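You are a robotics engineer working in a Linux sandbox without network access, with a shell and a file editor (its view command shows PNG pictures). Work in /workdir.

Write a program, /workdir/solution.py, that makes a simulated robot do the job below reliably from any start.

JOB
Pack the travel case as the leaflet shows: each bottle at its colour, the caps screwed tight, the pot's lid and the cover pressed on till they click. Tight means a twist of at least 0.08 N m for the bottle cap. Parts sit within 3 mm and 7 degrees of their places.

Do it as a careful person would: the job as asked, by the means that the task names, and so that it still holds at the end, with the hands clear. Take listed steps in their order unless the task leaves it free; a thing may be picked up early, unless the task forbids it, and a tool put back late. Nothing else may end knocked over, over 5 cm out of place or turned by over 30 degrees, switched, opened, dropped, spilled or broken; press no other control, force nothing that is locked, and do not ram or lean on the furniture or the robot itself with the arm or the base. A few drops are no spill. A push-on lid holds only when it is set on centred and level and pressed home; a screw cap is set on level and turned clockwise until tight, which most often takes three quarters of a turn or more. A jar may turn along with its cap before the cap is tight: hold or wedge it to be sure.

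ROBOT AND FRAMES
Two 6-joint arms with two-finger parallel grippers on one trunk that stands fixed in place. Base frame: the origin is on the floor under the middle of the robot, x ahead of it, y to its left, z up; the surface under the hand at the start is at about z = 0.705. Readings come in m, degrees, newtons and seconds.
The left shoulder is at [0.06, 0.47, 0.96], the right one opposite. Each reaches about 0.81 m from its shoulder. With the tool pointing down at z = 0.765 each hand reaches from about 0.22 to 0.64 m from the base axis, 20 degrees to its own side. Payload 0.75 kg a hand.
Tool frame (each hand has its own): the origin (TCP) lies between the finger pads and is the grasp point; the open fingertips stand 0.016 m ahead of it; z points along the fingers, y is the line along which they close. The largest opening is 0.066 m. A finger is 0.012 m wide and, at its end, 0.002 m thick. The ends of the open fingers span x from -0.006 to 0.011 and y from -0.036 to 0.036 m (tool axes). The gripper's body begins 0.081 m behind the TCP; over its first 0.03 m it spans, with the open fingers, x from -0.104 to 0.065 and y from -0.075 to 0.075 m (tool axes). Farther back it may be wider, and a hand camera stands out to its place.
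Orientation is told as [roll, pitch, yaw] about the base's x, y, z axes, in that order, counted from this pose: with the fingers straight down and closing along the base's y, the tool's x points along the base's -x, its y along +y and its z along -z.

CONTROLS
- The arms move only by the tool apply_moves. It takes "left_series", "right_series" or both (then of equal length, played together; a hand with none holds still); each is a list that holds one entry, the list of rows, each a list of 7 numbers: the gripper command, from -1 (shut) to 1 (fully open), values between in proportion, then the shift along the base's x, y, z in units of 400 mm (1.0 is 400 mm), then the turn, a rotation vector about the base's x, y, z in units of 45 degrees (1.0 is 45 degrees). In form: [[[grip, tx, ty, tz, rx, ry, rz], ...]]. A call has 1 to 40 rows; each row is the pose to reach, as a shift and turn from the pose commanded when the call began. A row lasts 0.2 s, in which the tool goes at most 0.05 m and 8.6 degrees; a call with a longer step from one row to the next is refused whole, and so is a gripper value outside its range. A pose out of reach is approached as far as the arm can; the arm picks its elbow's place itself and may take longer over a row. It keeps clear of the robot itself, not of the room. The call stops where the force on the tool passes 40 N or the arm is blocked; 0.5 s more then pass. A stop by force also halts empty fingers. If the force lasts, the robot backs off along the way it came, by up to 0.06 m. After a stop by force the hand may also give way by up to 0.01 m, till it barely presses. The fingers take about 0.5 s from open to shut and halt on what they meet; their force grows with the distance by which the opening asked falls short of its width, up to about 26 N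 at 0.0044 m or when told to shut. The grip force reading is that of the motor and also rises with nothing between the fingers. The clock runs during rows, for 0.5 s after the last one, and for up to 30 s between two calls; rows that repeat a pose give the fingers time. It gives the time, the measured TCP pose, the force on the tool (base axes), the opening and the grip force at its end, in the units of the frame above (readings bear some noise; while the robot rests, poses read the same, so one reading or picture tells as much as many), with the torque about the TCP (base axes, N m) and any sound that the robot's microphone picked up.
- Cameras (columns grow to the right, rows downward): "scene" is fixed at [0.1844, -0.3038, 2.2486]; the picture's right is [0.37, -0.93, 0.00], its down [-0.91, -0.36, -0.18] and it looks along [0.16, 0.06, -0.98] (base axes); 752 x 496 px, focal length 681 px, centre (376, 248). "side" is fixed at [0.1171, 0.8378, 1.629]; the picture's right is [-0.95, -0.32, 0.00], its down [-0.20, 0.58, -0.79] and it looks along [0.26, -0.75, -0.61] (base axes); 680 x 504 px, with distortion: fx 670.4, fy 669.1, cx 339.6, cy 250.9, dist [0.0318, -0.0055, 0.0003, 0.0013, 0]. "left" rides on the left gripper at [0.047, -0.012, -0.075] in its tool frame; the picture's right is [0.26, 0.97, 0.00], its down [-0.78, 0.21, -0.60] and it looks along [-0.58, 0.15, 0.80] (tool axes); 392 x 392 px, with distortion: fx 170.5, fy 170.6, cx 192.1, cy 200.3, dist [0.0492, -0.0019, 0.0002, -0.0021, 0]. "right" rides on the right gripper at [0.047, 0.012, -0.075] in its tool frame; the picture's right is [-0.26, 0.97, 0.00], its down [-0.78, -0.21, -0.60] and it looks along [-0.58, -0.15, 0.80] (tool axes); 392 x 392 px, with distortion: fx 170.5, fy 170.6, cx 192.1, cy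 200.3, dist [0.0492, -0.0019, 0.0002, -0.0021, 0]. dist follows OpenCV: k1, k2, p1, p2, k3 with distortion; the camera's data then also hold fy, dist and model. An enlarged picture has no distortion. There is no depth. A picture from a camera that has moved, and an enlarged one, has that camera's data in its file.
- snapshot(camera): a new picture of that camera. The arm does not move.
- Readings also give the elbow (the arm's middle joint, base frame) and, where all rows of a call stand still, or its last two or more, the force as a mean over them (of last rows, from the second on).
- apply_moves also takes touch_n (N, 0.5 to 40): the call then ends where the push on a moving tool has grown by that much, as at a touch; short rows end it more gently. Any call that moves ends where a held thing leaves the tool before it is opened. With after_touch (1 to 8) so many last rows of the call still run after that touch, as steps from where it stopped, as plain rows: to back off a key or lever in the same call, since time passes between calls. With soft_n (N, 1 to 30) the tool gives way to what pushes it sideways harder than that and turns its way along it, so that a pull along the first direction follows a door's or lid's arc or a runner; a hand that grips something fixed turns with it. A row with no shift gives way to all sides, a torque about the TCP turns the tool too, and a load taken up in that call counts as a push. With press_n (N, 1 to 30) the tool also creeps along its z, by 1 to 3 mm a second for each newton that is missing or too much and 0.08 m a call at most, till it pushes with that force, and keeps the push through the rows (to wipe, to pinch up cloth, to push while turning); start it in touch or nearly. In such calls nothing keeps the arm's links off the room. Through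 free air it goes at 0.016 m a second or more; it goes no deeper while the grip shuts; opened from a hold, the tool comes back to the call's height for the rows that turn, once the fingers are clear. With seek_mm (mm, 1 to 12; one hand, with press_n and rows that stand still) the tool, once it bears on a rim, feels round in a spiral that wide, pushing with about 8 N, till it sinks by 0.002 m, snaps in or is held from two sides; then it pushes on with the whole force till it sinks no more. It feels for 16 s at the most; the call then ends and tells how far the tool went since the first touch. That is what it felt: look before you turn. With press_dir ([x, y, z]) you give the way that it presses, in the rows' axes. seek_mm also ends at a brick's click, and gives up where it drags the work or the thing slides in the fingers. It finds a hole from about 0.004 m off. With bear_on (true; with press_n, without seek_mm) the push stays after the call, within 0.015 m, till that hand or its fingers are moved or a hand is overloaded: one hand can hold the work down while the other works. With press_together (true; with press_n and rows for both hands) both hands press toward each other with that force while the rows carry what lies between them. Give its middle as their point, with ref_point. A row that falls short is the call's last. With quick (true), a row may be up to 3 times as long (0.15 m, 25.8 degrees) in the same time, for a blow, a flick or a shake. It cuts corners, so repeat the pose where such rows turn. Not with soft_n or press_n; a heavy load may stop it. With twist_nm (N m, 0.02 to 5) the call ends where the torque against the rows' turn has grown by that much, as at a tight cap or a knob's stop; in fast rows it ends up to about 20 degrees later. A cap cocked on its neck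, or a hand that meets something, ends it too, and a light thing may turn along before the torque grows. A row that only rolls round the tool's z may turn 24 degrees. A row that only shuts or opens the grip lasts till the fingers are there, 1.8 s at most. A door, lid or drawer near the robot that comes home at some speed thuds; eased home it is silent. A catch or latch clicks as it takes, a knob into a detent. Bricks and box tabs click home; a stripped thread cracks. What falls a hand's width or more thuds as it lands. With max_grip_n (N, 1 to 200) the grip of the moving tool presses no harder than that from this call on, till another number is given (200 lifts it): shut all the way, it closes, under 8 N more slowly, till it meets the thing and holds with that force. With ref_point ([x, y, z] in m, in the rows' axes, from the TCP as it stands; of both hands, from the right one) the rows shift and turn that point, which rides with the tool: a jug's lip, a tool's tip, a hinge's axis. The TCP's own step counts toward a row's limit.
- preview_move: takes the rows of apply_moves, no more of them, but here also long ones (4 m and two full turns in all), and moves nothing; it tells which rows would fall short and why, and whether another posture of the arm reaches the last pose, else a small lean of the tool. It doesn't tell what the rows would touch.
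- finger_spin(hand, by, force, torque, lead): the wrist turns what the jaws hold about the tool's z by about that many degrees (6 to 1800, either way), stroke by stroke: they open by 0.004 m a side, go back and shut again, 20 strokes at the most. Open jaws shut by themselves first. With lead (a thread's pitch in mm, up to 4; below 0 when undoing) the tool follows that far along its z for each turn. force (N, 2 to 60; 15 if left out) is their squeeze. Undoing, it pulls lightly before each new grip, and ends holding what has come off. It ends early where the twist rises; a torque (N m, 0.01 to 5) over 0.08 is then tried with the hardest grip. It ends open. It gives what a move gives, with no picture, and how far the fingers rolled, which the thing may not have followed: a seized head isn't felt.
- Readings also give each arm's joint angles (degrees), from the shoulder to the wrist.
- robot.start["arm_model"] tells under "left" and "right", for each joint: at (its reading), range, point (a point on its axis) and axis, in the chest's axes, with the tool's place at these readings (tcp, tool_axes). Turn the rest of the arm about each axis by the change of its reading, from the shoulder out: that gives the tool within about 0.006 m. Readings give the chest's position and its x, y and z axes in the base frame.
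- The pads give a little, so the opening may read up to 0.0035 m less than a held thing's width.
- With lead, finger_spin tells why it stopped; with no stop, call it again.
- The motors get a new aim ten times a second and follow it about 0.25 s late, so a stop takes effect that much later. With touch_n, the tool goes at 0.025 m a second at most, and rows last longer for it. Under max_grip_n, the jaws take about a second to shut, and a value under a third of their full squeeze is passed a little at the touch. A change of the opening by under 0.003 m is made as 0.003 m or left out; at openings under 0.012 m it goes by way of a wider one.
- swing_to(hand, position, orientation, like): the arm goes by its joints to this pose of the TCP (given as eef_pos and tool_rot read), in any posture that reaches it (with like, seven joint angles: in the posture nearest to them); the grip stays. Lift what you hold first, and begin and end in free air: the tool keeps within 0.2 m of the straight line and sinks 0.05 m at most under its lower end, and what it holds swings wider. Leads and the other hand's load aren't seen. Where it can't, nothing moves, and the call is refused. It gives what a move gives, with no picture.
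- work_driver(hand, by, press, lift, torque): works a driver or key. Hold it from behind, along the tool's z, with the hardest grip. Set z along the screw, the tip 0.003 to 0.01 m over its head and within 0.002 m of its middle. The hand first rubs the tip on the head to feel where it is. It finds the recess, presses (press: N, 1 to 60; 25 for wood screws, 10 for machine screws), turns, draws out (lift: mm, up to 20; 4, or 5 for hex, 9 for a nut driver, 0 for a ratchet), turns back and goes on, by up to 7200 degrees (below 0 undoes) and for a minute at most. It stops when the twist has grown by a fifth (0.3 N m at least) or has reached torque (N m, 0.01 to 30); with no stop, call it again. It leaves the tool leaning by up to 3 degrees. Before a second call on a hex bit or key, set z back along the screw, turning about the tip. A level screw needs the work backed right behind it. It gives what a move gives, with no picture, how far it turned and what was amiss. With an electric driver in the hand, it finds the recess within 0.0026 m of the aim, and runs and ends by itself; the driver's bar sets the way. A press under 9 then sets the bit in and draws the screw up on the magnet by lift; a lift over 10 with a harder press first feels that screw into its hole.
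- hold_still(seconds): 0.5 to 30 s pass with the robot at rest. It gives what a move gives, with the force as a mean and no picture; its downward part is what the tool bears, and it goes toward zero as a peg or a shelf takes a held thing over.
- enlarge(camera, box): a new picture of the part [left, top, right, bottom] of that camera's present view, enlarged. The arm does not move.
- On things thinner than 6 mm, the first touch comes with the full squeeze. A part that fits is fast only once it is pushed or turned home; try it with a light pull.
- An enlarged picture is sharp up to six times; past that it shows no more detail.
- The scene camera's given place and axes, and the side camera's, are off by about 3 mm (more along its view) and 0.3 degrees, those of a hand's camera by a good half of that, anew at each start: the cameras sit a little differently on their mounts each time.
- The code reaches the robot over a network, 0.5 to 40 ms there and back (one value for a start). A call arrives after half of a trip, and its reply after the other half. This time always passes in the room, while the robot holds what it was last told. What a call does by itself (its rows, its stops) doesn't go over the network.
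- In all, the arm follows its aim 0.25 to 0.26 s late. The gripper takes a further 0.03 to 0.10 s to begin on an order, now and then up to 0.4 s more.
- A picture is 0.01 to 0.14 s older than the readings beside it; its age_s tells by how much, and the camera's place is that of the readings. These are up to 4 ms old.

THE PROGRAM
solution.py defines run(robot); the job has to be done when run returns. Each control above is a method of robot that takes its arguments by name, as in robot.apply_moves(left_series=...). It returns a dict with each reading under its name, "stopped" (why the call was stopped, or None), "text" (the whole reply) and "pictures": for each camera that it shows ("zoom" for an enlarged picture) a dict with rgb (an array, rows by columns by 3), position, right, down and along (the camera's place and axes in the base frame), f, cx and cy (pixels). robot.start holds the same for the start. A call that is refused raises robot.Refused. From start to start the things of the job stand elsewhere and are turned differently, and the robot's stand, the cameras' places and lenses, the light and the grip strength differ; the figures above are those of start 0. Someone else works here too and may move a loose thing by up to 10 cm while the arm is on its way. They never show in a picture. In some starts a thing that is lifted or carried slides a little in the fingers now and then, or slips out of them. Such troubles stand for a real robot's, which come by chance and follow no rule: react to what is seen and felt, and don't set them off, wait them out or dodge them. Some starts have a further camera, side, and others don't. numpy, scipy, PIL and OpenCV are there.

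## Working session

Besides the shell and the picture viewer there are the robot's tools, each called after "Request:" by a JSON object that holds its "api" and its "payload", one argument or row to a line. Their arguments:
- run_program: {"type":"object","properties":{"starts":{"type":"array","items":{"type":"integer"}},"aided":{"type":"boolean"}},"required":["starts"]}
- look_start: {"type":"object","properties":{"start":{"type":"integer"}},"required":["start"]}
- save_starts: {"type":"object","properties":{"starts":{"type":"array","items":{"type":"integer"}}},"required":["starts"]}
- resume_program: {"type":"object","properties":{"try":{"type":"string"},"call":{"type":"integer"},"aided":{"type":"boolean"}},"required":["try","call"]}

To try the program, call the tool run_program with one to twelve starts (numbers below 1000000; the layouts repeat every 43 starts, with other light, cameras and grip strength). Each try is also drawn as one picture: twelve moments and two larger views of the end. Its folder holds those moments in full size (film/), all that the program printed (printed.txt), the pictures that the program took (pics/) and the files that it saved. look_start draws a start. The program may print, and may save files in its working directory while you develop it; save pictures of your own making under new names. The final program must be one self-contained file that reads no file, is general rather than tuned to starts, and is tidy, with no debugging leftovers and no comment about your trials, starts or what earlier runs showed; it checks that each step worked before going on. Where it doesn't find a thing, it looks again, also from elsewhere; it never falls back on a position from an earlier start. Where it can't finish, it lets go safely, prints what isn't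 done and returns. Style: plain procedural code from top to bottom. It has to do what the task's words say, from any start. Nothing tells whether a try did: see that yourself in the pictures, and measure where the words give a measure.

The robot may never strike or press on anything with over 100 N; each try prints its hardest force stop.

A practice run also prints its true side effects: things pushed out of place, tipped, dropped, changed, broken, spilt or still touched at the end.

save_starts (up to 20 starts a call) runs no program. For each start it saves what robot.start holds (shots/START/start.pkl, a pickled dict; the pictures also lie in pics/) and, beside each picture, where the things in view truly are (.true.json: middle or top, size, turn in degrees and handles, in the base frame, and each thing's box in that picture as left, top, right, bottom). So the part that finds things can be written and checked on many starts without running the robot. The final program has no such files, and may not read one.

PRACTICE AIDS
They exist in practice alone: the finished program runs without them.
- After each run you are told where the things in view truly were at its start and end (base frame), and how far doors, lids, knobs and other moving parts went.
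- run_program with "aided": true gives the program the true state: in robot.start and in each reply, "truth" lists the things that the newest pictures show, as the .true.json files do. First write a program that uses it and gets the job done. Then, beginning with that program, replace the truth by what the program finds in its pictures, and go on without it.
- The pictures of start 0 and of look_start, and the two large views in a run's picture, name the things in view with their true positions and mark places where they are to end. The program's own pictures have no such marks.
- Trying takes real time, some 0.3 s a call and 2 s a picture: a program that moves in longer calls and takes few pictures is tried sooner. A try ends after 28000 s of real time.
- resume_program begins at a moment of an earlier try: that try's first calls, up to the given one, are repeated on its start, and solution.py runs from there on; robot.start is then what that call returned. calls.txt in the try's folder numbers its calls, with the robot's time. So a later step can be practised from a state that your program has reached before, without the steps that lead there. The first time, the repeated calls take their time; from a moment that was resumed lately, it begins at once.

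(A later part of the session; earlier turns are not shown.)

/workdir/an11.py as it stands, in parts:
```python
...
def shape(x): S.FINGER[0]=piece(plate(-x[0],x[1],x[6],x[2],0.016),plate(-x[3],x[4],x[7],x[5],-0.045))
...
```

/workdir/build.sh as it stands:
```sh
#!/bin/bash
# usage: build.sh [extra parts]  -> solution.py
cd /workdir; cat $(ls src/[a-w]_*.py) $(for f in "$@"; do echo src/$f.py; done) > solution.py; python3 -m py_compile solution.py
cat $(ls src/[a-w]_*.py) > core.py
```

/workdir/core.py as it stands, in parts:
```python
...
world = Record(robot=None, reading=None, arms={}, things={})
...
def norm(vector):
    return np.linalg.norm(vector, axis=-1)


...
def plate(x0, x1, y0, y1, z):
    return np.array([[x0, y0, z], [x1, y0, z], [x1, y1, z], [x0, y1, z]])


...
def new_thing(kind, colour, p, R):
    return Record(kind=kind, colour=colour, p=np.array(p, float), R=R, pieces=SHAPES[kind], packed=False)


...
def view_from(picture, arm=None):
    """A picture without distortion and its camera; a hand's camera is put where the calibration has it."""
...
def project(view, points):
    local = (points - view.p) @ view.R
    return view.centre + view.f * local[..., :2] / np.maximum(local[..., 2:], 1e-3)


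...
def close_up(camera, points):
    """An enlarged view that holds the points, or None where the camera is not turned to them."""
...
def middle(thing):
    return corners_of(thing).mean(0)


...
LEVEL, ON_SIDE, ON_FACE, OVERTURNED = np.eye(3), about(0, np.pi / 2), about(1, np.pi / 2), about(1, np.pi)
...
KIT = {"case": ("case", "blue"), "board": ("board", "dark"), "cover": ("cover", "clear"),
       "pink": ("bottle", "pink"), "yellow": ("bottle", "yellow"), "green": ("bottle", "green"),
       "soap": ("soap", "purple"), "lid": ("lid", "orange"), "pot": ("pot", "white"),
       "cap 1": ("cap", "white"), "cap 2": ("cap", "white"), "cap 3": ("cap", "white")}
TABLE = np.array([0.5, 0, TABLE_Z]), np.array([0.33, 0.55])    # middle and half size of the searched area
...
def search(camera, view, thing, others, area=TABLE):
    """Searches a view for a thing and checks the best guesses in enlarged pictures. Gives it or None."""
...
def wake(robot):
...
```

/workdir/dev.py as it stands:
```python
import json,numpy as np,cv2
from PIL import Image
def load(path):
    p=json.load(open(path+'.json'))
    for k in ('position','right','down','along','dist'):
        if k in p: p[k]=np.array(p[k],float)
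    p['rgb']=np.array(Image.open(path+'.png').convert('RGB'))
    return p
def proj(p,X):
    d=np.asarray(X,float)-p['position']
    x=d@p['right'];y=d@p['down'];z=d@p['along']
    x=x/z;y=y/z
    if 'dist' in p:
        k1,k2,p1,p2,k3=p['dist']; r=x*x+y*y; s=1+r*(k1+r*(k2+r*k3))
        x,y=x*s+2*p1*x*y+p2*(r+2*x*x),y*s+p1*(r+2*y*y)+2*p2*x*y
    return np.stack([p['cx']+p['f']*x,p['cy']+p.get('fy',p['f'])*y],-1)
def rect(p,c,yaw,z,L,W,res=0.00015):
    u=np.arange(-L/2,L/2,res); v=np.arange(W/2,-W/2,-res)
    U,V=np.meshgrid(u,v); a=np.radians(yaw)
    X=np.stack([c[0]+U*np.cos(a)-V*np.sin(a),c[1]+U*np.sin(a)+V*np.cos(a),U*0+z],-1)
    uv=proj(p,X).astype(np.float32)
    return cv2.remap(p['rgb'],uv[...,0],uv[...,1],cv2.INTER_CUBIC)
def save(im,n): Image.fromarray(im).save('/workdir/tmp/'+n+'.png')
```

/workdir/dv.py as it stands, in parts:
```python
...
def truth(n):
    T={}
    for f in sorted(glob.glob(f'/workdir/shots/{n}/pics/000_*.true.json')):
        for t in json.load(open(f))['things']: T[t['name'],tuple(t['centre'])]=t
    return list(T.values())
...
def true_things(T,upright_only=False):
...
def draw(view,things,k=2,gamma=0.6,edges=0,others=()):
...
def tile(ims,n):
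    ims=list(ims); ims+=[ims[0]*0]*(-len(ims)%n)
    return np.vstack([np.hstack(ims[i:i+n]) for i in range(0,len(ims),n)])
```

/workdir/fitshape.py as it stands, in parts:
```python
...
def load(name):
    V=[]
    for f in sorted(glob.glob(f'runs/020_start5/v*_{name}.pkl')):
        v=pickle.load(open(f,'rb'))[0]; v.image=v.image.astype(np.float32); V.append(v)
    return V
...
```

Request:
{"api": "run_program", "payload": {
  "starts": [43,44,46,49,54,62,63,67,69,71],
  "aided": true
}}

```text
start 43: the program ran to its end; ended at 12 s after 15 calls; force stops 0; side effects: none; picture: runs/021_start43/film.png
truly, at the start (base frame, m): travel case middle [0.476, -0.109, 0.726], turned -89.0 degrees; pink travel bottle middle [0.582, 0.14, 0.75], turned 28.0 degrees; yellow travel bottle middle [0.563, 0.016, 0.75], turned 125.0 degrees; green travel bottle middle [0.457, 0.083, 0.75], turned -79.0 degrees; travel cream pot middle [0.341, -0.267, 0.729], turned 75.0 degrees; guest soap middle [0.491, -0.366, 0.739], turned -51.0 degrees; bottle cap middle [0.395, -0.095, 0.72], turned -28.0 degrees; bottle cap middle [0.325, 0.05, 0.72], turned -52.0 degrees; bottle cap middle [0.319, 0.117, 0.72], turned -178.0 degrees; pot lid middle [0.399, -0.344, 0.717], turned 69.0 degrees; clear case cover middle [0.612, -0.145, 0.739], turned 103.0 degrees; travel kit board middle [0.471, -0.11, 0.708], turned -89.0 degrees; cotton wipe middle [0.74, -0.333, 0.707], its own corners [[0.699, -0.383, 0.706], [0.764, -0.389, 0.708], [0.781, -0.282, 0.706], [0.715, -0.276, 0.707]], 100% lying open; travel case leaflet middle [0.462, -0.652, 0.838], turned -107.0 degrees
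truly, at the end (base frame, m): travel case middle [0.476, -0.109, 0.726], turned -89.0 degrees; pink travel bottle middle [0.582, 0.14, 0.75], turned 28.0 degrees; yellow travel bottle middle [0.563, 0.016, 0.75], turned 125.0 degrees; green travel bottle middle [0.457, 0.083, 0.75], turned -79.0 degrees; travel cream pot middle [0.341, -0.267, 0.729], turned 75.0 degrees; guest soap middle [0.491, -0.366, 0.739], turned -51.0 degrees; bottle cap middle [0.395, -0.095, 0.72], turned -28.0 degrees; bottle cap middle [0.325, 0.05, 0.72], turned -52.0 degrees; bottle cap middle [0.319, 0.117, 0.72], turned -178.0 degrees; pot lid middle [0.399, -0.344, 0.717], turned 69.0 degrees; clear case cover middle [0.612, -0.145, 0.739], turned 103.0 degrees; travel case leaflet middle [0.462, -0.652, 0.838], turned -107.0 degrees

start 44: the program ran to its end; ended at 11 s after 18 calls; force stops 0; side effects: none; picture: runs/021_start44/film.png
truly, at the start (base frame, m): travel case middle [0.41, -0.07, 0.726], turned -90.0 degrees; pink travel bottle middle [0.518, 0.254, 0.721], turned 178.0 degrees; yellow travel bottle middle [0.495, 0.059, 0.75], turned -124.0 degrees; green travel bottle middle [0.443, 0.249, 0.721], turned -3.0 degrees; travel cream pot middle [0.275, -0.132, 0.729], turned -117.0 degrees; guest soap middle [0.479, -0.108, 0.739], turned -98.0 degrees; bottle cap middle [0.305, -0.038, 0.72], turned 26.0 degrees; bottle cap middle [0.246, 0.117, 0.72], turned 136.0 degrees; bottle cap middle [0.363, 0.133, 0.72], turned 82.0 degrees; pot lid middle [0.296, -0.319, 0.717], turned -138.0 degrees; clear case cover middle [0.508, -0.245, 0.739], turned -98.0 degrees; travel kit board middle [0.405, -0.07, 0.708], turned -90.0 degrees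; cotton wipe middle [0.69, -0.283, 0.707], its own corners [[0.649, -0.333, 0.706], [0.714, -0.339, 0.708], [0.731, -0.232, 0.706], [0.665, -0.226, 0.707]], 100% lying open; travel case leaflet middle [0.392, -0.602, 0.838], turned -107.0 degrees; cotton wipe middle [0.726, -0.403, 0.726], its own corners [[0.731, -0.445, 0.724], [0.763, -0.388, 0.724], [0.764, -0.385, 0.726], [0.732, -0.443, 0.727]], 57% lying open; cotton wipe middle [0.722, -0.401, 0.721], its own corners [[0.717, -0.359, 0.721], [0.685, -0.416, 0.72], [0.685, -0.419, 0.722], [0.716, -0.361, 0.724]], 57% lying open
truly, at the end (base frame, m): travel case middle [0.41, -0.07, 0.726], turned -90.0 degrees; pink travel bottle middle [0.518, 0.254, 0.721], turned 178.0 degrees; yellow travel bottle middle [0.495, 0.059, 0.75], turned -124.0 degrees; green travel bottle middle [0.443, 0.249, 0.721], turned -3.0 degrees; travel cream pot middle [0.275, -0.132, 0.729], turned -117.0 degrees; guest soap middle [0.479, -0.108, 0.739], turned -98.0 degrees; bottle cap middle [0.305, -0.038, 0.72], turned 26.0 degrees; bottle cap middle [0.246, 0.117, 0.72], turned 136.0 degrees; bottle cap middle [0.363, 0.133, 0.72], turned 82.0 degrees; pot lid middle [0.296, -0.319, 0.717], turned -138.0 degrees; clear case cover middle [0.508, -0.245, 0.739], turned -98.0 degrees; travel case leaflet middle [0.392, -0.602, 0.838], turned -107.0 degrees

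start 46: the program ran to its end; ended at 12 s after 15 calls; force stops 0; side effects: none; picture: runs/021_start46/film.png
truly, at the start (base frame, m): travel case middle [0.474, -0.034, 0.726], turned -90.0 degrees; pink travel bottle middle [0.614, 0.223, 0.75], turned 14.0 degrees; yellow travel bottle middle [0.534, 0.083, 0.75], turned -81.0 degrees; green travel bottle middle [0.467, 0.17, 0.75], turned -164.0 degrees; travel cream pot middle [0.315, -0.196, 0.729], turned -140.0 degrees; guest soap middle [0.401, -0.164, 0.739], turned -111.0 degrees; bottle cap middle [0.373, 0.008, 0.72], turned 113.0 degrees; bottle cap middle [0.338, 0.126, 0.72], turned 130.0 degrees; bottle cap middle [0.448, 0.233, 0.718], turned -173.0 degrees; pot lid middle [0.409, -0.275, 0.717], turned -90.0 degrees; clear case cover middle [0.594, -0.097, 0.739], turned -72.0 degrees; travel kit board middle [0.469, -0.034, 0.708], turned -90.0 degrees
truly, at the end (base frame, m): travel case middle [0.474, -0.034, 0.726], turned -90.0 degrees; pink travel bottle middle [0.614, 0.223, 0.75], turned 14.0 degrees; yellow travel bottle middle [0.534, 0.083, 0.75], turned -81.0 degrees; green travel bottle middle [0.467, 0.17, 0.75], turned -164.0 degrees; travel cream pot middle [0.315, -0.196, 0.729], turned -140.0 degrees; guest soap middle [0.401, -0.164, 0.739], turned -111.0 degrees; bottle cap middle [0.373, 0.008, 0.72], turned 113.0 degrees; bottle cap middle [0.338, 0.126, 0.72], turned 130.0 degrees; bottle cap middle [0.448, 0.233, 0.718], turned -173.0 degrees; pot lid middle [0.409, -0.275, 0.717], turned -90.0 degrees; clear case cover middle [0.594, -0.097, 0.739], turned -72.0 degrees; travel case leaflet middle [0.458, -0.548, 0.838], turned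 -106.0 degrees

start 49: the program ran to its end; ended at 12 s after 18 calls; force stops 0; side effects: none; picture: runs/021_start49/film.png
truly, at the start (base frame, m): travel case middle [0.359, -0.186, 0.726], turned -90.0 degrees; pink travel bottle middle [0.41, 0.07, 0.75], turned -30.0 degrees; yellow travel bottle middle [0.455, -0.029, 0.75], turned -158.0 degrees; green travel bottle middle [0.386, 0.007, 0.75], turned 145.0 degrees; travel cream pot middle [0.261, -0.281, 0.729], turned -111.0 degrees; guest soap middle [0.248, -0.126, 0.739], turned 61.0 degrees; bottle cap middle [0.282, -0.057, 0.72], turned 150.0 degrees; bottle cap middle [0.213, -0.011, 0.72], turned 37.0 degrees; bottle cap middle [0.278, 0.068, 0.72], turned 98.0 degrees; pot lid middle [0.202, -0.413, 0.717], turned 124.0 degrees; clear case cover middle [0.489, -0.226, 0.739], turned 85.0 degrees; travel kit board middle [0.354, -0.186, 0.708], turned -90.0 degrees; cotton wipe middle [0.64, -0.383, 0.707], its own corners [[0.599, -0.433, 0.706], [0.664, -0.44, 0.708], [0.68, -0.333, 0.706], [0.615, -0.326, 0.707]], 100% lying open; travel case leaflet middle [0.362, -0.691, 0.838], turned -108.0 degrees; cotton wipe middle [0.676, -0.503, 0.726], its own corners [[0.68, -0.546, 0.724], [0.713, -0.488, 0.724], [0.714, -0.485, 0.726], [0.682, -0.543, 0.727]], 57% lying open
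truly, at the end (base frame, m): travel case middle [0.359, -0.186, 0.726], turned -90.0 degrees; pink travel bottle middle [0.41, 0.07, 0.75], turned -30.0 degrees; yellow travel bottle middle [0.455, -0.029, 0.75], turned -158.0 degrees; green travel bottle middle [0.386, 0.007, 0.75], turned 145.0 degrees; travel cream pot middle [0.261, -0.281, 0.729], turned -111.0 degrees; guest soap middle [0.248, -0.126, 0.739], turned 61.0 degrees; bottle cap middle [0.282, -0.057, 0.72], turned 150.0 degrees; bottle cap middle [0.213, -0.011, 0.72], turned 37.0 degrees; bottle cap middle [0.278, 0.068, 0.72], turned 98.0 degrees; pot lid middle [0.202, -0.413, 0.717], turned 124.0 degrees; clear case cover middle [0.489, -0.226, 0.739], turned 85.0 degrees; travel case leaflet middle [0.362, -0.691, 0.838], turned -108.0 degrees

start 54: the program ran to its end; ended at 12 s after 18 calls; force stops 0; side effects: none; picture: runs/021_start54/film.png
truly, at the start (base frame, m): travel case middle [0.413, -0.035, 0.726], turned -19.0 degrees; pink travel bottle middle [0.543, 0.195, 0.75], turned -90.0 degrees; yellow travel bottle middle [0.546, 0.14, 0.75], turned 154.0 degrees; green travel bottle middle [0.471, 0.217, 0.75], turned 96.0 degrees; travel cream pot middle [0.329, -0.152, 0.729], turned -124.0 degrees; guest soap middle [0.452, 0.104, 0.739], turned 61.0 degrees; bottle cap middle [0.313, 0.073, 0.72], turned -100.0 degrees; bottle cap middle [0.304, 0.156, 0.72], turned -119.0 degrees; bottle cap middle [0.307, 0.219, 0.72], turned 29.0 degrees; pot lid middle [0.362, -0.22, 0.717], turned 179.0 degrees; clear case cover middle [0.62, -0.152, 0.739], turned 98.0 degrees; travel kit board middle [0.459, -0.031, 0.708], turned -90.0 degrees
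truly, at the end (base frame, m): travel case middle [0.413, -0.035, 0.726], turned -19.0 degrees; pink travel bottle middle [0.543, 0.195, 0.75], turned -90.0 degrees; yellow travel bottle middle [0.546, 0.14, 0.75], turned 154.0 degrees; green travel bottle middle [0.471, 0.217, 0.75], turned 96.0 degrees; travel cream pot middle [0.329, -0.152, 0.729], turned -124.0 degrees; guest soap middle [0.452, 0.104, 0.739], turned 61.0 degrees; bottle cap middle [0.313, 0.073, 0.72], turned -100.0 degrees; bottle cap middle [0.304, 0.156, 0.72], turned -119.0 degrees; bottle cap middle [0.307, 0.219, 0.72], turned 29.0 degrees; pot lid middle [0.362, -0.22, 0.717], turned 179.0 degrees; clear case cover middle [0.62, -0.152, 0.739], turned 98.0 degrees; travel case leaflet middle [0.444, -0.539, 0.838], turned -107.0 degrees

start 62: the program ran to its end; ended at 12 s after 22 calls; force stops 0; side effects: none; picture: runs/021_start62/film.png
truly, at the start (base frame, m): travel case middle [0.461, -0.076, 0.726], turned -93.0 degrees; pink travel bottle middle [0.584, 0.205, 0.744], turned 175.0 degrees; yellow travel bottle middle [0.506, 0.077, 0.75], turned -115.0 degrees; green travel bottle middle [0.484, 0.178, 0.75], turned -100.0 degrees; travel cream pot middle [0.358, -0.107, 0.729], turned 128.0 degrees; guest soap middle [0.382, -0.317, 0.739], turned 28.0 degrees; bottle cap middle [0.39, 0.053, 0.72], turned 115.0 degrees; bottle cap middle [0.301, 0.103, 0.718], turned 14.0 degrees; bottle cap middle [0.425, 0.195, 0.718], turned -49.0 degrees; pot lid middle [0.381, -0.247, 0.717], turned -25.0 degrees; clear case cover middle [0.551, -0.221, 0.739], turned 80.0 degrees; travel kit board middle [0.456, -0.076, 0.708], turned -93.0 degrees
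truly, at the end (base frame, m): travel case middle [0.461, -0.076, 0.726], turned -93.0 degrees; pink travel bottle middle [0.584, 0.205, 0.744], turned 175.0 degrees; yellow travel bottle middle [0.506, 0.077, 0.75], turned -115.0 degrees; green travel bottle middle [0.484, 0.178, 0.75], turned -100.0 degrees; travel cream pot middle [0.358, -0.107, 0.729], turned 128.0 degrees; guest soap middle [0.382, -0.317, 0.739], turned 28.0 degrees; bottle cap middle [0.39, 0.053, 0.72], turned 115.0 degrees; bottle cap middle [0.301, 0.103, 0.718], turned 14.0 degrees; bottle cap middle [0.425, 0.195, 0.718], turned -49.0 degrees; pot lid middle [0.381, -0.247, 0.717], turned -25.0 degrees; clear case cover middle [0.551, -0.221, 0.739], turned 80.0 degrees; travel case leaflet middle [0.462, -0.598, 0.838], turned -109.0 degrees

start 63: the program ran to its end; ended at 12 s after 22 calls; force stops 0; side effects: none; picture: runs/021_start63/film.png
truly, at the start (base frame, m): travel case middle [0.401, -0.12, 0.726], turned 161.0 degrees; pink travel bottle middle [0.571, 0.172, 0.75], turned 125.0 degrees; yellow travel bottle middle [0.526, 0.1, 0.75], turned -135.0 degrees; green travel bottle middle [0.497, 0.251, 0.721], turned 3.0 degrees; travel cream pot middle [0.306, -0.222, 0.729], turned -171.0 degrees; guest soap middle [0.418, -0.002, 0.739], turned 32.0 degrees; bottle cap middle [0.336, 0.016, 0.72], turned -97.0 degrees; bottle cap middle [0.329, 0.11, 0.72], turned 37.0 degrees; bottle cap middle [0.36, 0.203, 0.717], turned 67.0 degrees; pot lid middle [0.301, -0.277, 0.717], turned 180.0 degrees; clear case cover middle [0.553, -0.257, 0.739], turned 169.0 degrees; travel kit board middle [0.453, -0.069, 0.708], turned -91.0 degrees
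truly, at the end (base frame, m): travel case middle [0.401, -0.12, 0.726], turned 161.0 degrees; pink travel bottle middle [0.571, 0.172, 0.75], turned 125.0 degrees; yellow travel bottle middle [0.526, 0.1, 0.75], turned -135.0 degrees; green travel bottle middle [0.497, 0.251, 0.721], turned 3.0 degrees; travel cream pot middle [0.306, -0.222, 0.729], turned -171.0 degrees; guest soap middle [0.418, -0.002, 0.739], turned 32.0 degrees; bottle cap middle [0.336, 0.016, 0.72], turned -97.0 degrees; bottle cap middle [0.329, 0.11, 0.72], turned 37.0 degrees; bottle cap middle [0.36, 0.203, 0.717], turned 67.0 degrees; pot lid middle [0.301, -0.277, 0.717], turned 180.0 degrees; clear case cover middle [0.553, -0.257, 0.739], turned 169.0 degrees; travel case leaflet middle [0.438, -0.592, 0.838], turned -107.0 degrees

start 67: the program ran to its end; ended at 11 s after 18 calls; force stops 0; side effects: none; picture: runs/021_start67/film.png
truly, at the start (base frame, m): travel case middle [0.41, -0.07, 0.726], turned -90.0 degrees; pink travel bottle middle [0.529, 0.131, 0.75], turned 47.0 degrees; yellow travel bottle middle [0.494, 0.065, 0.75], turned -70.0 degrees; green travel bottle middle [0.41, 0.15, 0.75], turned -90.0 degrees; travel cream pot middle [0.341, -0.119, 0.729], turned -67.0 degrees; guest soap middle [0.55, -0.211, 0.739], turned -109.0 degrees; bottle cap middle [0.271, 0.018, 0.72], turned -15.0 degrees; bottle cap middle [0.353, 0.106, 0.72], turned -64.0 degrees; bottle cap middle [0.332, 0.203, 0.714], turned -127.0 degrees; pot lid middle [0.266, -0.231, 0.717], turned -48.0 degrees; clear case cover middle [0.58, -0.142, 0.738], turned -8.0 degrees; travel kit board middle [0.405, -0.07, 0.708], turned -90.0 degrees
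truly, at the end (base frame, m): travel case middle [0.41, -0.07, 0.726], turned -90.0 degrees; pink travel bottle middle [0.529, 0.131, 0.75], turned 47.0 degrees; yellow travel bottle middle [0.494, 0.065, 0.75], turned -70.0 degrees; green travel bottle middle [0.41, 0.15, 0.75], turned -90.0 degrees; travel cream pot middle [0.341, -0.119, 0.729], turned -67.0 degrees; guest soap middle [0.55, -0.211, 0.739], turned -109.0 degrees; bottle cap middle [0.271, 0.018, 0.72], turned -15.0 degrees; bottle cap middle [0.353, 0.106, 0.72], turned -64.0 degrees; bottle cap middle [0.332, 0.203, 0.714], turned -127.0 degrees; pot lid middle [0.266, -0.231, 0.717], turned -48.0 degrees; clear case cover middle [0.58, -0.142, 0.738], turned -8.0 degrees; travel case leaflet middle [0.418, -0.582, 0.838], turned -106.0 degrees

start 69: the program ran to its end; ended at 10 s after 12 calls; force stops 0; side effects: none; picture: runs/021_start69/film.png
truly, at the start (base frame, m): travel case middle [0.36, -0.17, 0.726], turned -90.0 degrees; pink travel bottle middle [0.419, 0.15, 0.721], turned 3.0 degrees; yellow travel bottle middle [0.501, -0.034, 0.75], turned -88.0 degrees; green travel bottle middle [0.337, 0.006, 0.75], turned -119.0 degrees; travel cream pot middle [0.316, -0.313, 0.729], turned 101.0 degrees; guest soap middle [0.323, -0.386, 0.739], turned -174.0 degrees; bottle cap middle [0.279, -0.091, 0.72], turned -67.0 degrees; bottle cap middle [0.268, -0.01, 0.72], turned -90.0 degrees; bottle cap middle [0.255, 0.061, 0.72], turned -13.0 degrees; pot lid middle [0.236, -0.367, 0.717], turned -110.0 degrees; clear case cover middle [0.515, -0.293, 0.739], turned -7.0 degrees; travel kit board middle [0.355, -0.17, 0.708], turned -90.0 degrees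; travel case leaflet middle [0.351, -0.692, 0.838], turned -111.0 degrees
truly, at the end (base frame, m): travel case middle [0.36, -0.17, 0.726], turned -90.0 degrees; pink travel bottle middle [0.419, 0.15, 0.721], turned 3.0 degrees; yellow travel bottle middle [0.501, -0.034, 0.75], turned -88.0 degrees; green travel bottle middle [0.337, 0.006, 0.75], turned -119.0 degrees; travel cream pot middle [0.316, -0.313, 0.729], turned 101.0 degrees; guest soap middle [0.323, -0.386, 0.739], turned -174.0 degrees; bottle cap middle [0.279, -0.091, 0.72], turned -67.0 degrees; bottle cap middle [0.268, -0.01, 0.72], turned -90.0 degrees; bottle cap middle [0.255, 0.061, 0.72], turned -13.0 degrees; pot lid middle [0.236, -0.367, 0.717], turned -110.0 degrees; clear case cover middle [0.515, -0.293, 0.739], turned -7.0 degrees; travel case leaflet middle [0.351, -0.692, 0.838], turned -111.0 degrees

start 71: the program ran to its end; ended at 11 s after 22 calls; force stops 0; side effects: none; picture: runs/021_start71/film.png
truly, at the start (base frame, m): travel case middle [0.41, 0.03, 0.726], turned -90.0 degrees; pink travel bottle middle [0.445, 0.354, 0.721], turned 4.0 degrees; yellow travel bottle middle [0.431, 0.182, 0.75], turned 172.0 degrees; green travel bottle middle [0.366, 0.241, 0.75], turned 178.0 degrees; travel cream pot middle [0.256, -0.141, 0.729], turned 118.0 degrees; guest soap middle [0.397, -0.115, 0.739], turned 141.0 degrees; bottle cap middle [0.271, 0.055, 0.72], turned -149.0 degrees; bottle cap middle [0.327, 0.174, 0.72], turned 29.0 degrees; bottle cap middle [0.24, 0.216, 0.719], turned -173.0 degrees; pot lid middle [0.31, -0.209, 0.717], turned -91.0 degrees; clear case cover middle [0.584, -0.093, 0.738], turned 26.0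 degrees; travel kit board middle [0.405, 0.03, 0.708], turned -90.0 degrees
truly, at the end (base frame, m): travel case middle [0.41, 0.03, 0.726], turned -90.0 degrees; pink travel bottle middle [0.445, 0.354, 0.721], turned 4.0 degrees; yellow travel bottle middle [0.431, 0.182, 0.75], turned 172.0 degrees; green travel bottle middle [0.366, 0.241, 0.75], turned 178.0 degrees; travel cream pot middle [0.256, -0.141, 0.729], turned 118.0 degrees; guest soap middle [0.397, -0.115, 0.739], turned 141.0 degrees; bottle cap middle [0.271, 0.055, 0.72], turned -149.0 degrees; bottle cap middle [0.327, 0.174, 0.72], turned 29.0 degrees; bottle cap middle [0.24, 0.216, 0.719], turned -173.0 degrees; pot lid middle [0.31, -0.209, 0.717], turned -91.0 degrees; clear case cover middle [0.584, -0.093, 0.738], turned 26.0 degrees; travel case leaflet middle [0.405, -0.5, 0.838], turned -108.0 degrees
```

```bash
cd /workdir; ./build.sh; cat >> dv.py <<'E'

class Off:
    """offline robot: serves enlarged scene pictures from a 4x mosaic"""
    def __init__(s,n):
        s.start,s.m=pickle.load(open(f'/workdir/runs/021_start{n}/mosaic.pkl','rb')); s.n=0; s.big={}
        for cam,(pic,tiles) in s.m.items():
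            v=view_from(pic); H,W=v.image.shape[:2]; big=cv2.resize(v.image,None,fx=4,fy=4,interpolation=cv2.INTER_CUBIC)
            for t in tiles:
                u=view_from(t); K=np.array([[u.f,0,u.centre[0]],[0,u.f,u.centre[1]],[0,0,1]]); K2=np.array([[4*v.f,0,4*v.centre[0]+1.5],[0,4*v.f,4*v.centre[1]+1.5],[0,0,1]])
                Hm=K2@v.R.T@u.R@np.linalg.inv(K); im=cv2.warpPerspective(u.image,Hm,(4*W,4*H),flags=cv2.INTER_CUBIC); m=cv2.warpPerspective(np.ones(u.image.shape[:2],np.float32),Hm,(4*W,4*H))
                m=cv2.erode(m,np.ones((5,5)))>.99; big[m]=im[m]
            s.big[cam]=big.clip(0,255),v
    def snapshot(s,camera): return {'pictures':{camera:s.m[camera][0]}}
    def enlarge(s,camera,box):
        s.n+=1; p=s.m[camera][0]; big,v=s.big[camera]; H,W=v.image.shape[:2]; k=min(4,W/(box[2]-box[0]))
        im=big[4*box[1]:4*box[3],4*box[0]:4*box[2]]; w,h=round(im.shape[1]*k/4),round(im.shape[0]*k/4); k=w/(box[2]-box[0]); im=cv2.resize(im,None,fx=k/4,fy=k/4,interpolation=cv2.INTER_AREA); c=(v.centre+.5-box[:2])*k
        return {'pictures':{'zoom':dict(rgb=im,f=v.f*k,cx=c[0],cy=c[1],**{k:p[k] for k in('position','right','down','along')})}}
E
cat > tsurvey.py <<'E'
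from dv import *
ims=[]
for n in map(int,sys.argv[1:]):
    R=Off(n); wake(R); TT=true_things(truth(n%43)); t0=time.time(); out=[]
    view=close_up('scene',TABLE[0]+plate(-.33,.33,-.55,.55,0))
    for name,(k,c) in KIT.items():
        if k=='board' and 'case' not in world.things: continue
        t=search('scene',view,new_thing(k,c,[0,0,0],LEVEL),list(world.things.values()),(world.things['case'].p,0.0) if k=='board' else TABLE)
        if t is None: out.append(name+':NONE'); continue
        world.things[name]=t; C=[u for u in TT if (u.kind,u.colour)==(k,c)]
        if not C: out.append(name+':?'); continue
        u=min(C,key=lambda u:norm(middle(u)-middle(t))); d=middle(t)-middle(u)
        if k=='case': d0=d
        if norm((d-d0)[:2])>.004 or (u.R[:,2]@t.R[:,2]<.99): out.append('%s:%.0fmm/%.0f'%(name,norm((d-d0)[:2])*1000,np.degrees(np.arccos(np.clip(u.R[:,2]@t.R[:,2],-1,1)))))
        if k=='case' and u.R[:,0]@t.R[:,0]<.99: out.append('caseyaw')
    print(n,'%.0fs'%(time.time()-t0),R.n,out,flush=True)
    ims.append(cv2.resize(draw(view,list(world.things.values()),2),(640,430),interpolation=cv2.INTER_AREA))
save(tile(ims,3),'a')
E
python3 tsurvey.py 43 44 46 49 54 62 63 67 69 71
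```

```text
43 27s 31 ['cover:NONE']
44 24s 34 ['board:NONE', 'green:3mm/180', 'pot:1mm/180']
46 27s 43 ['pot:2mm/180', 'cap 3:3mm/20']
49 29s 39 ['board:NONE', 'lid:1mm/90']
54 27s 43 ['cover:318mm/155']
62 23s 39 ['cap 2:538mm/90', 'cap 3:NONE']
63 24s 42 ['green:2mm/180', 'cap 3:NONE']
67 26s 41 ['pot:2mm/180', 'cap 3:640mm/90']
69 31s 49 ['board:NONE', 'pink:5mm/179']
71 28s 36 ['pink:1mm/179', 'cap 3:575mm/90']
```

View /workdir/tmp/a.png

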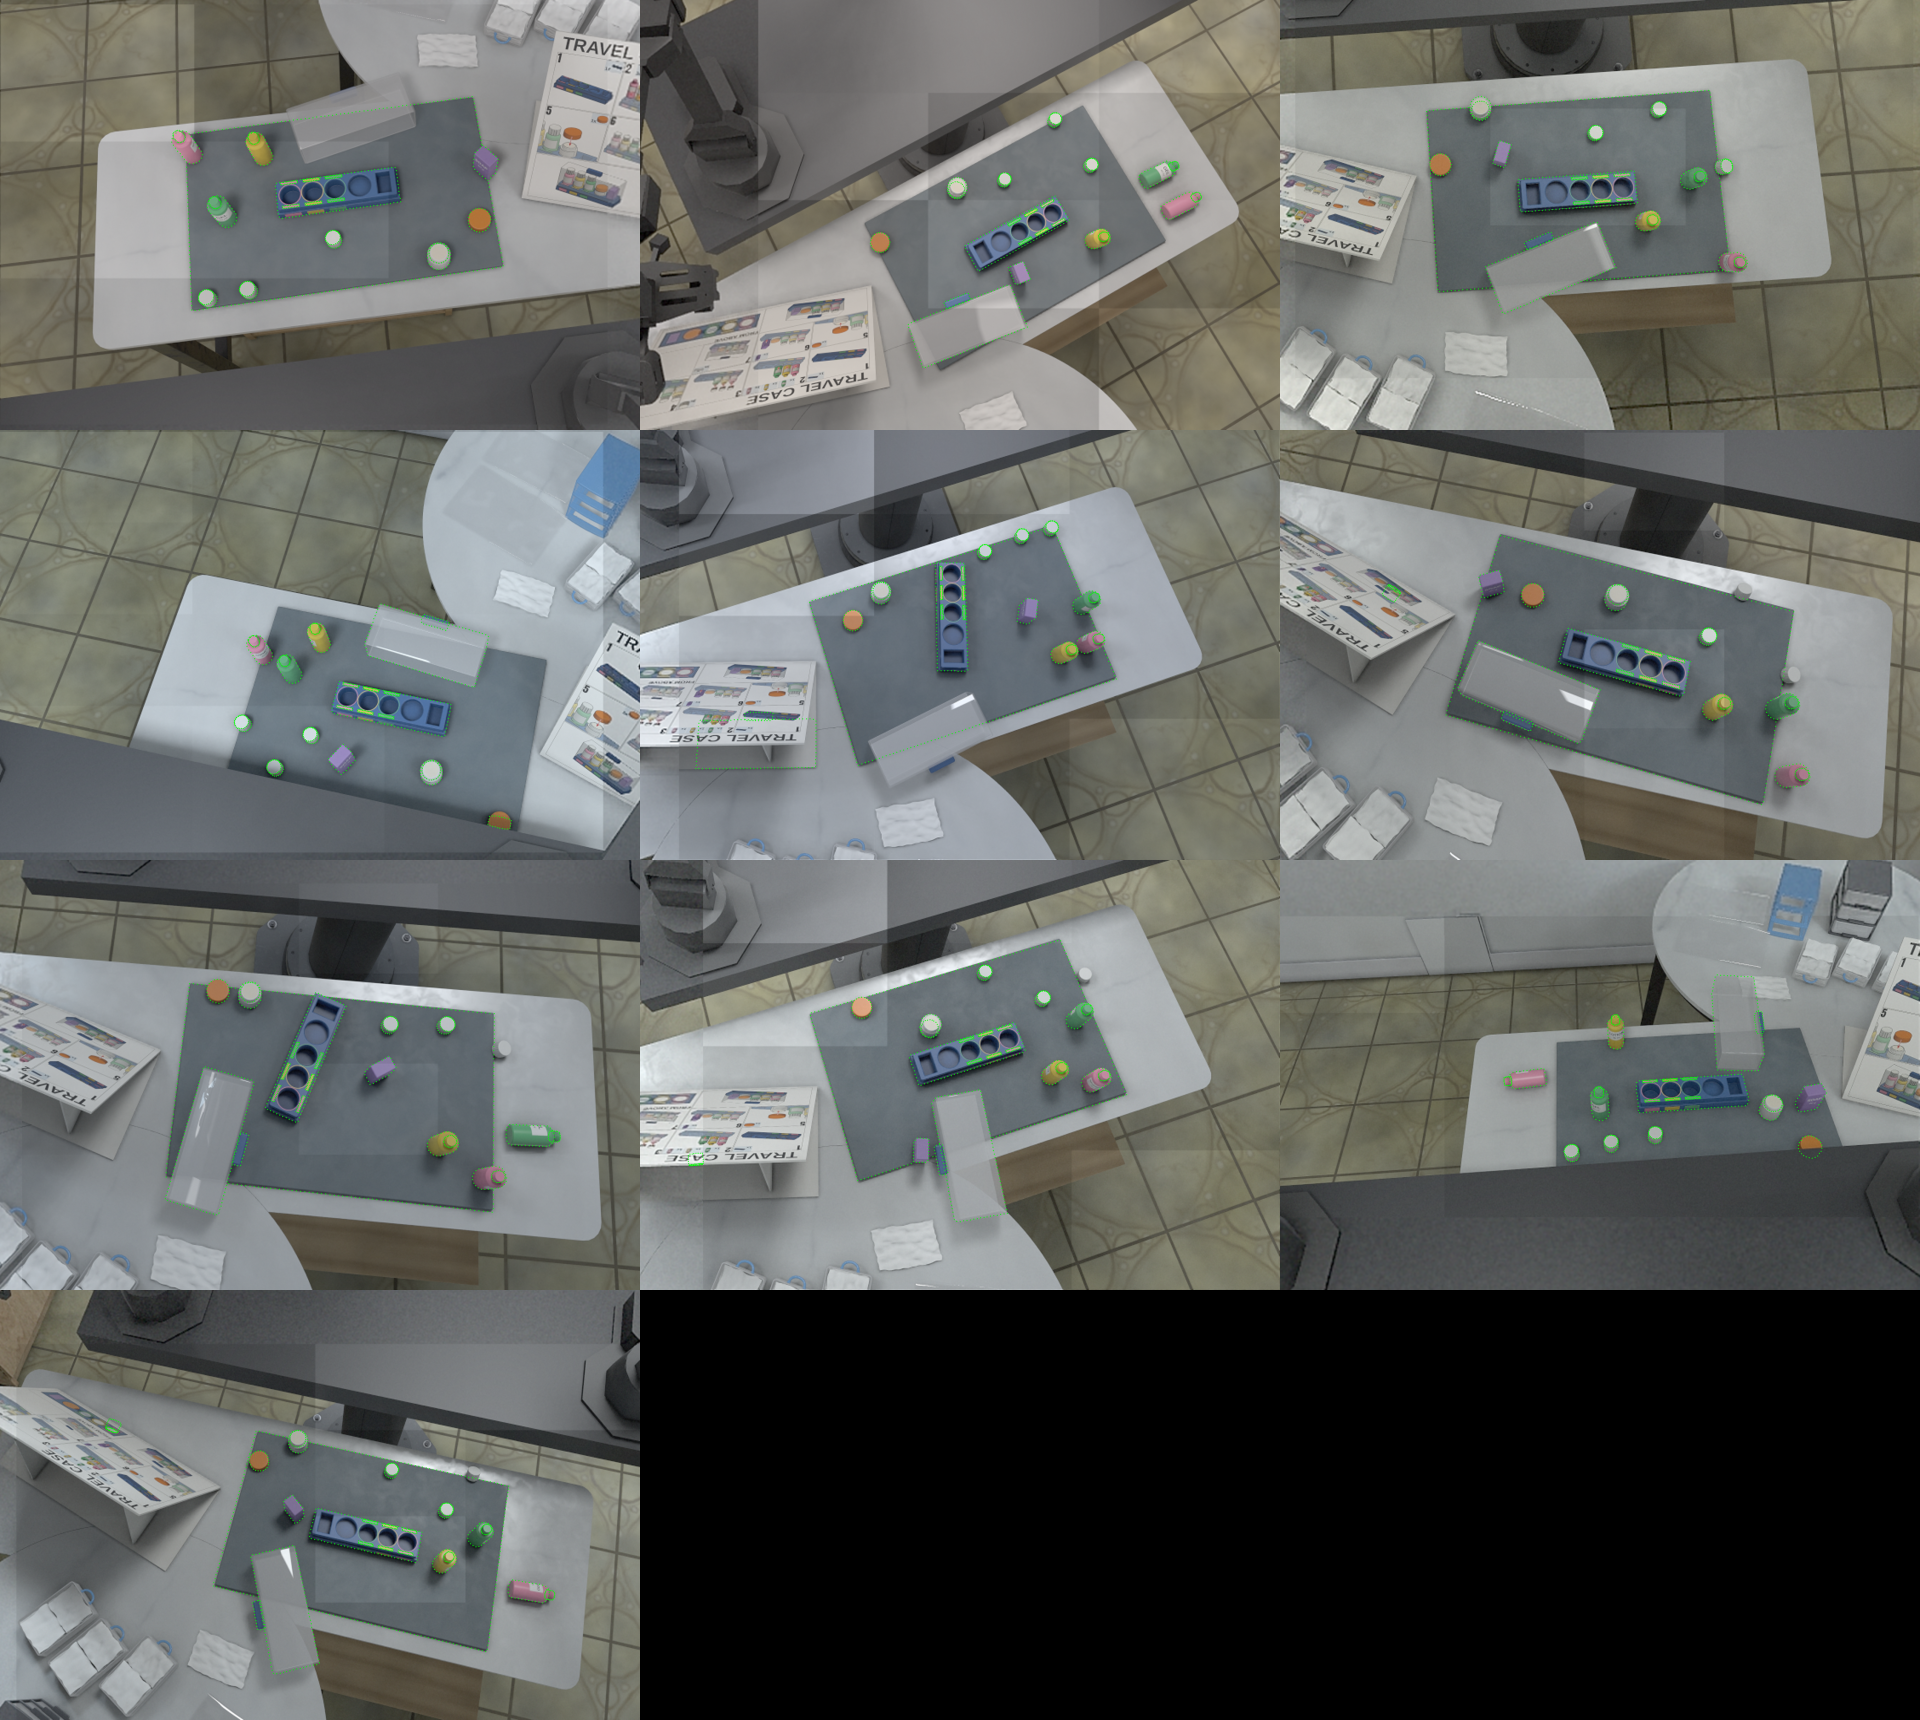

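```bash
cd /workdir; python3 - <<'E'
from dv import *
ims=[]
for n,P in ((62,[(.301,.103),(.425,.195)]),(63,[(.36,.203)]),(67,[(.332,.203)]),(71,[(.24,.216)]),(46,[(.448,.233)])):
    R=Off(n); wake(R)
    for x,y in P:
        v=close_up('scene',np.array([x,y,.72])+plate(-.03,.03,-.03,.03,0)); u=project(v,np.array([x,y,.72])).astype(int)
        ims.append(cv2.resize(v.image[max(0,u[1]-60):u[1]+60,u[0]-60:u[0]+60].astype(np.uint8),(320,320),interpolation=cv2.INTER_CUBIC))
for n,p in ((43,(.612,-.145)),(54,(.62,-.152)),(69,(.515,-.293))):
    R=Off(n); wake(R); v=close_up('scene',np.array([*p,.74])+plate(-.12,.12,-.12,.12,0)); ims.append(cv2.resize(v.image.astype(np.uint8),(640,420),interpolation=cv2.INTER_AREA))
save(np.vstack([np.hstack(ims[:6]),np.hstack(ims[6:])]),'a')
E
```

```text
(no output)
```

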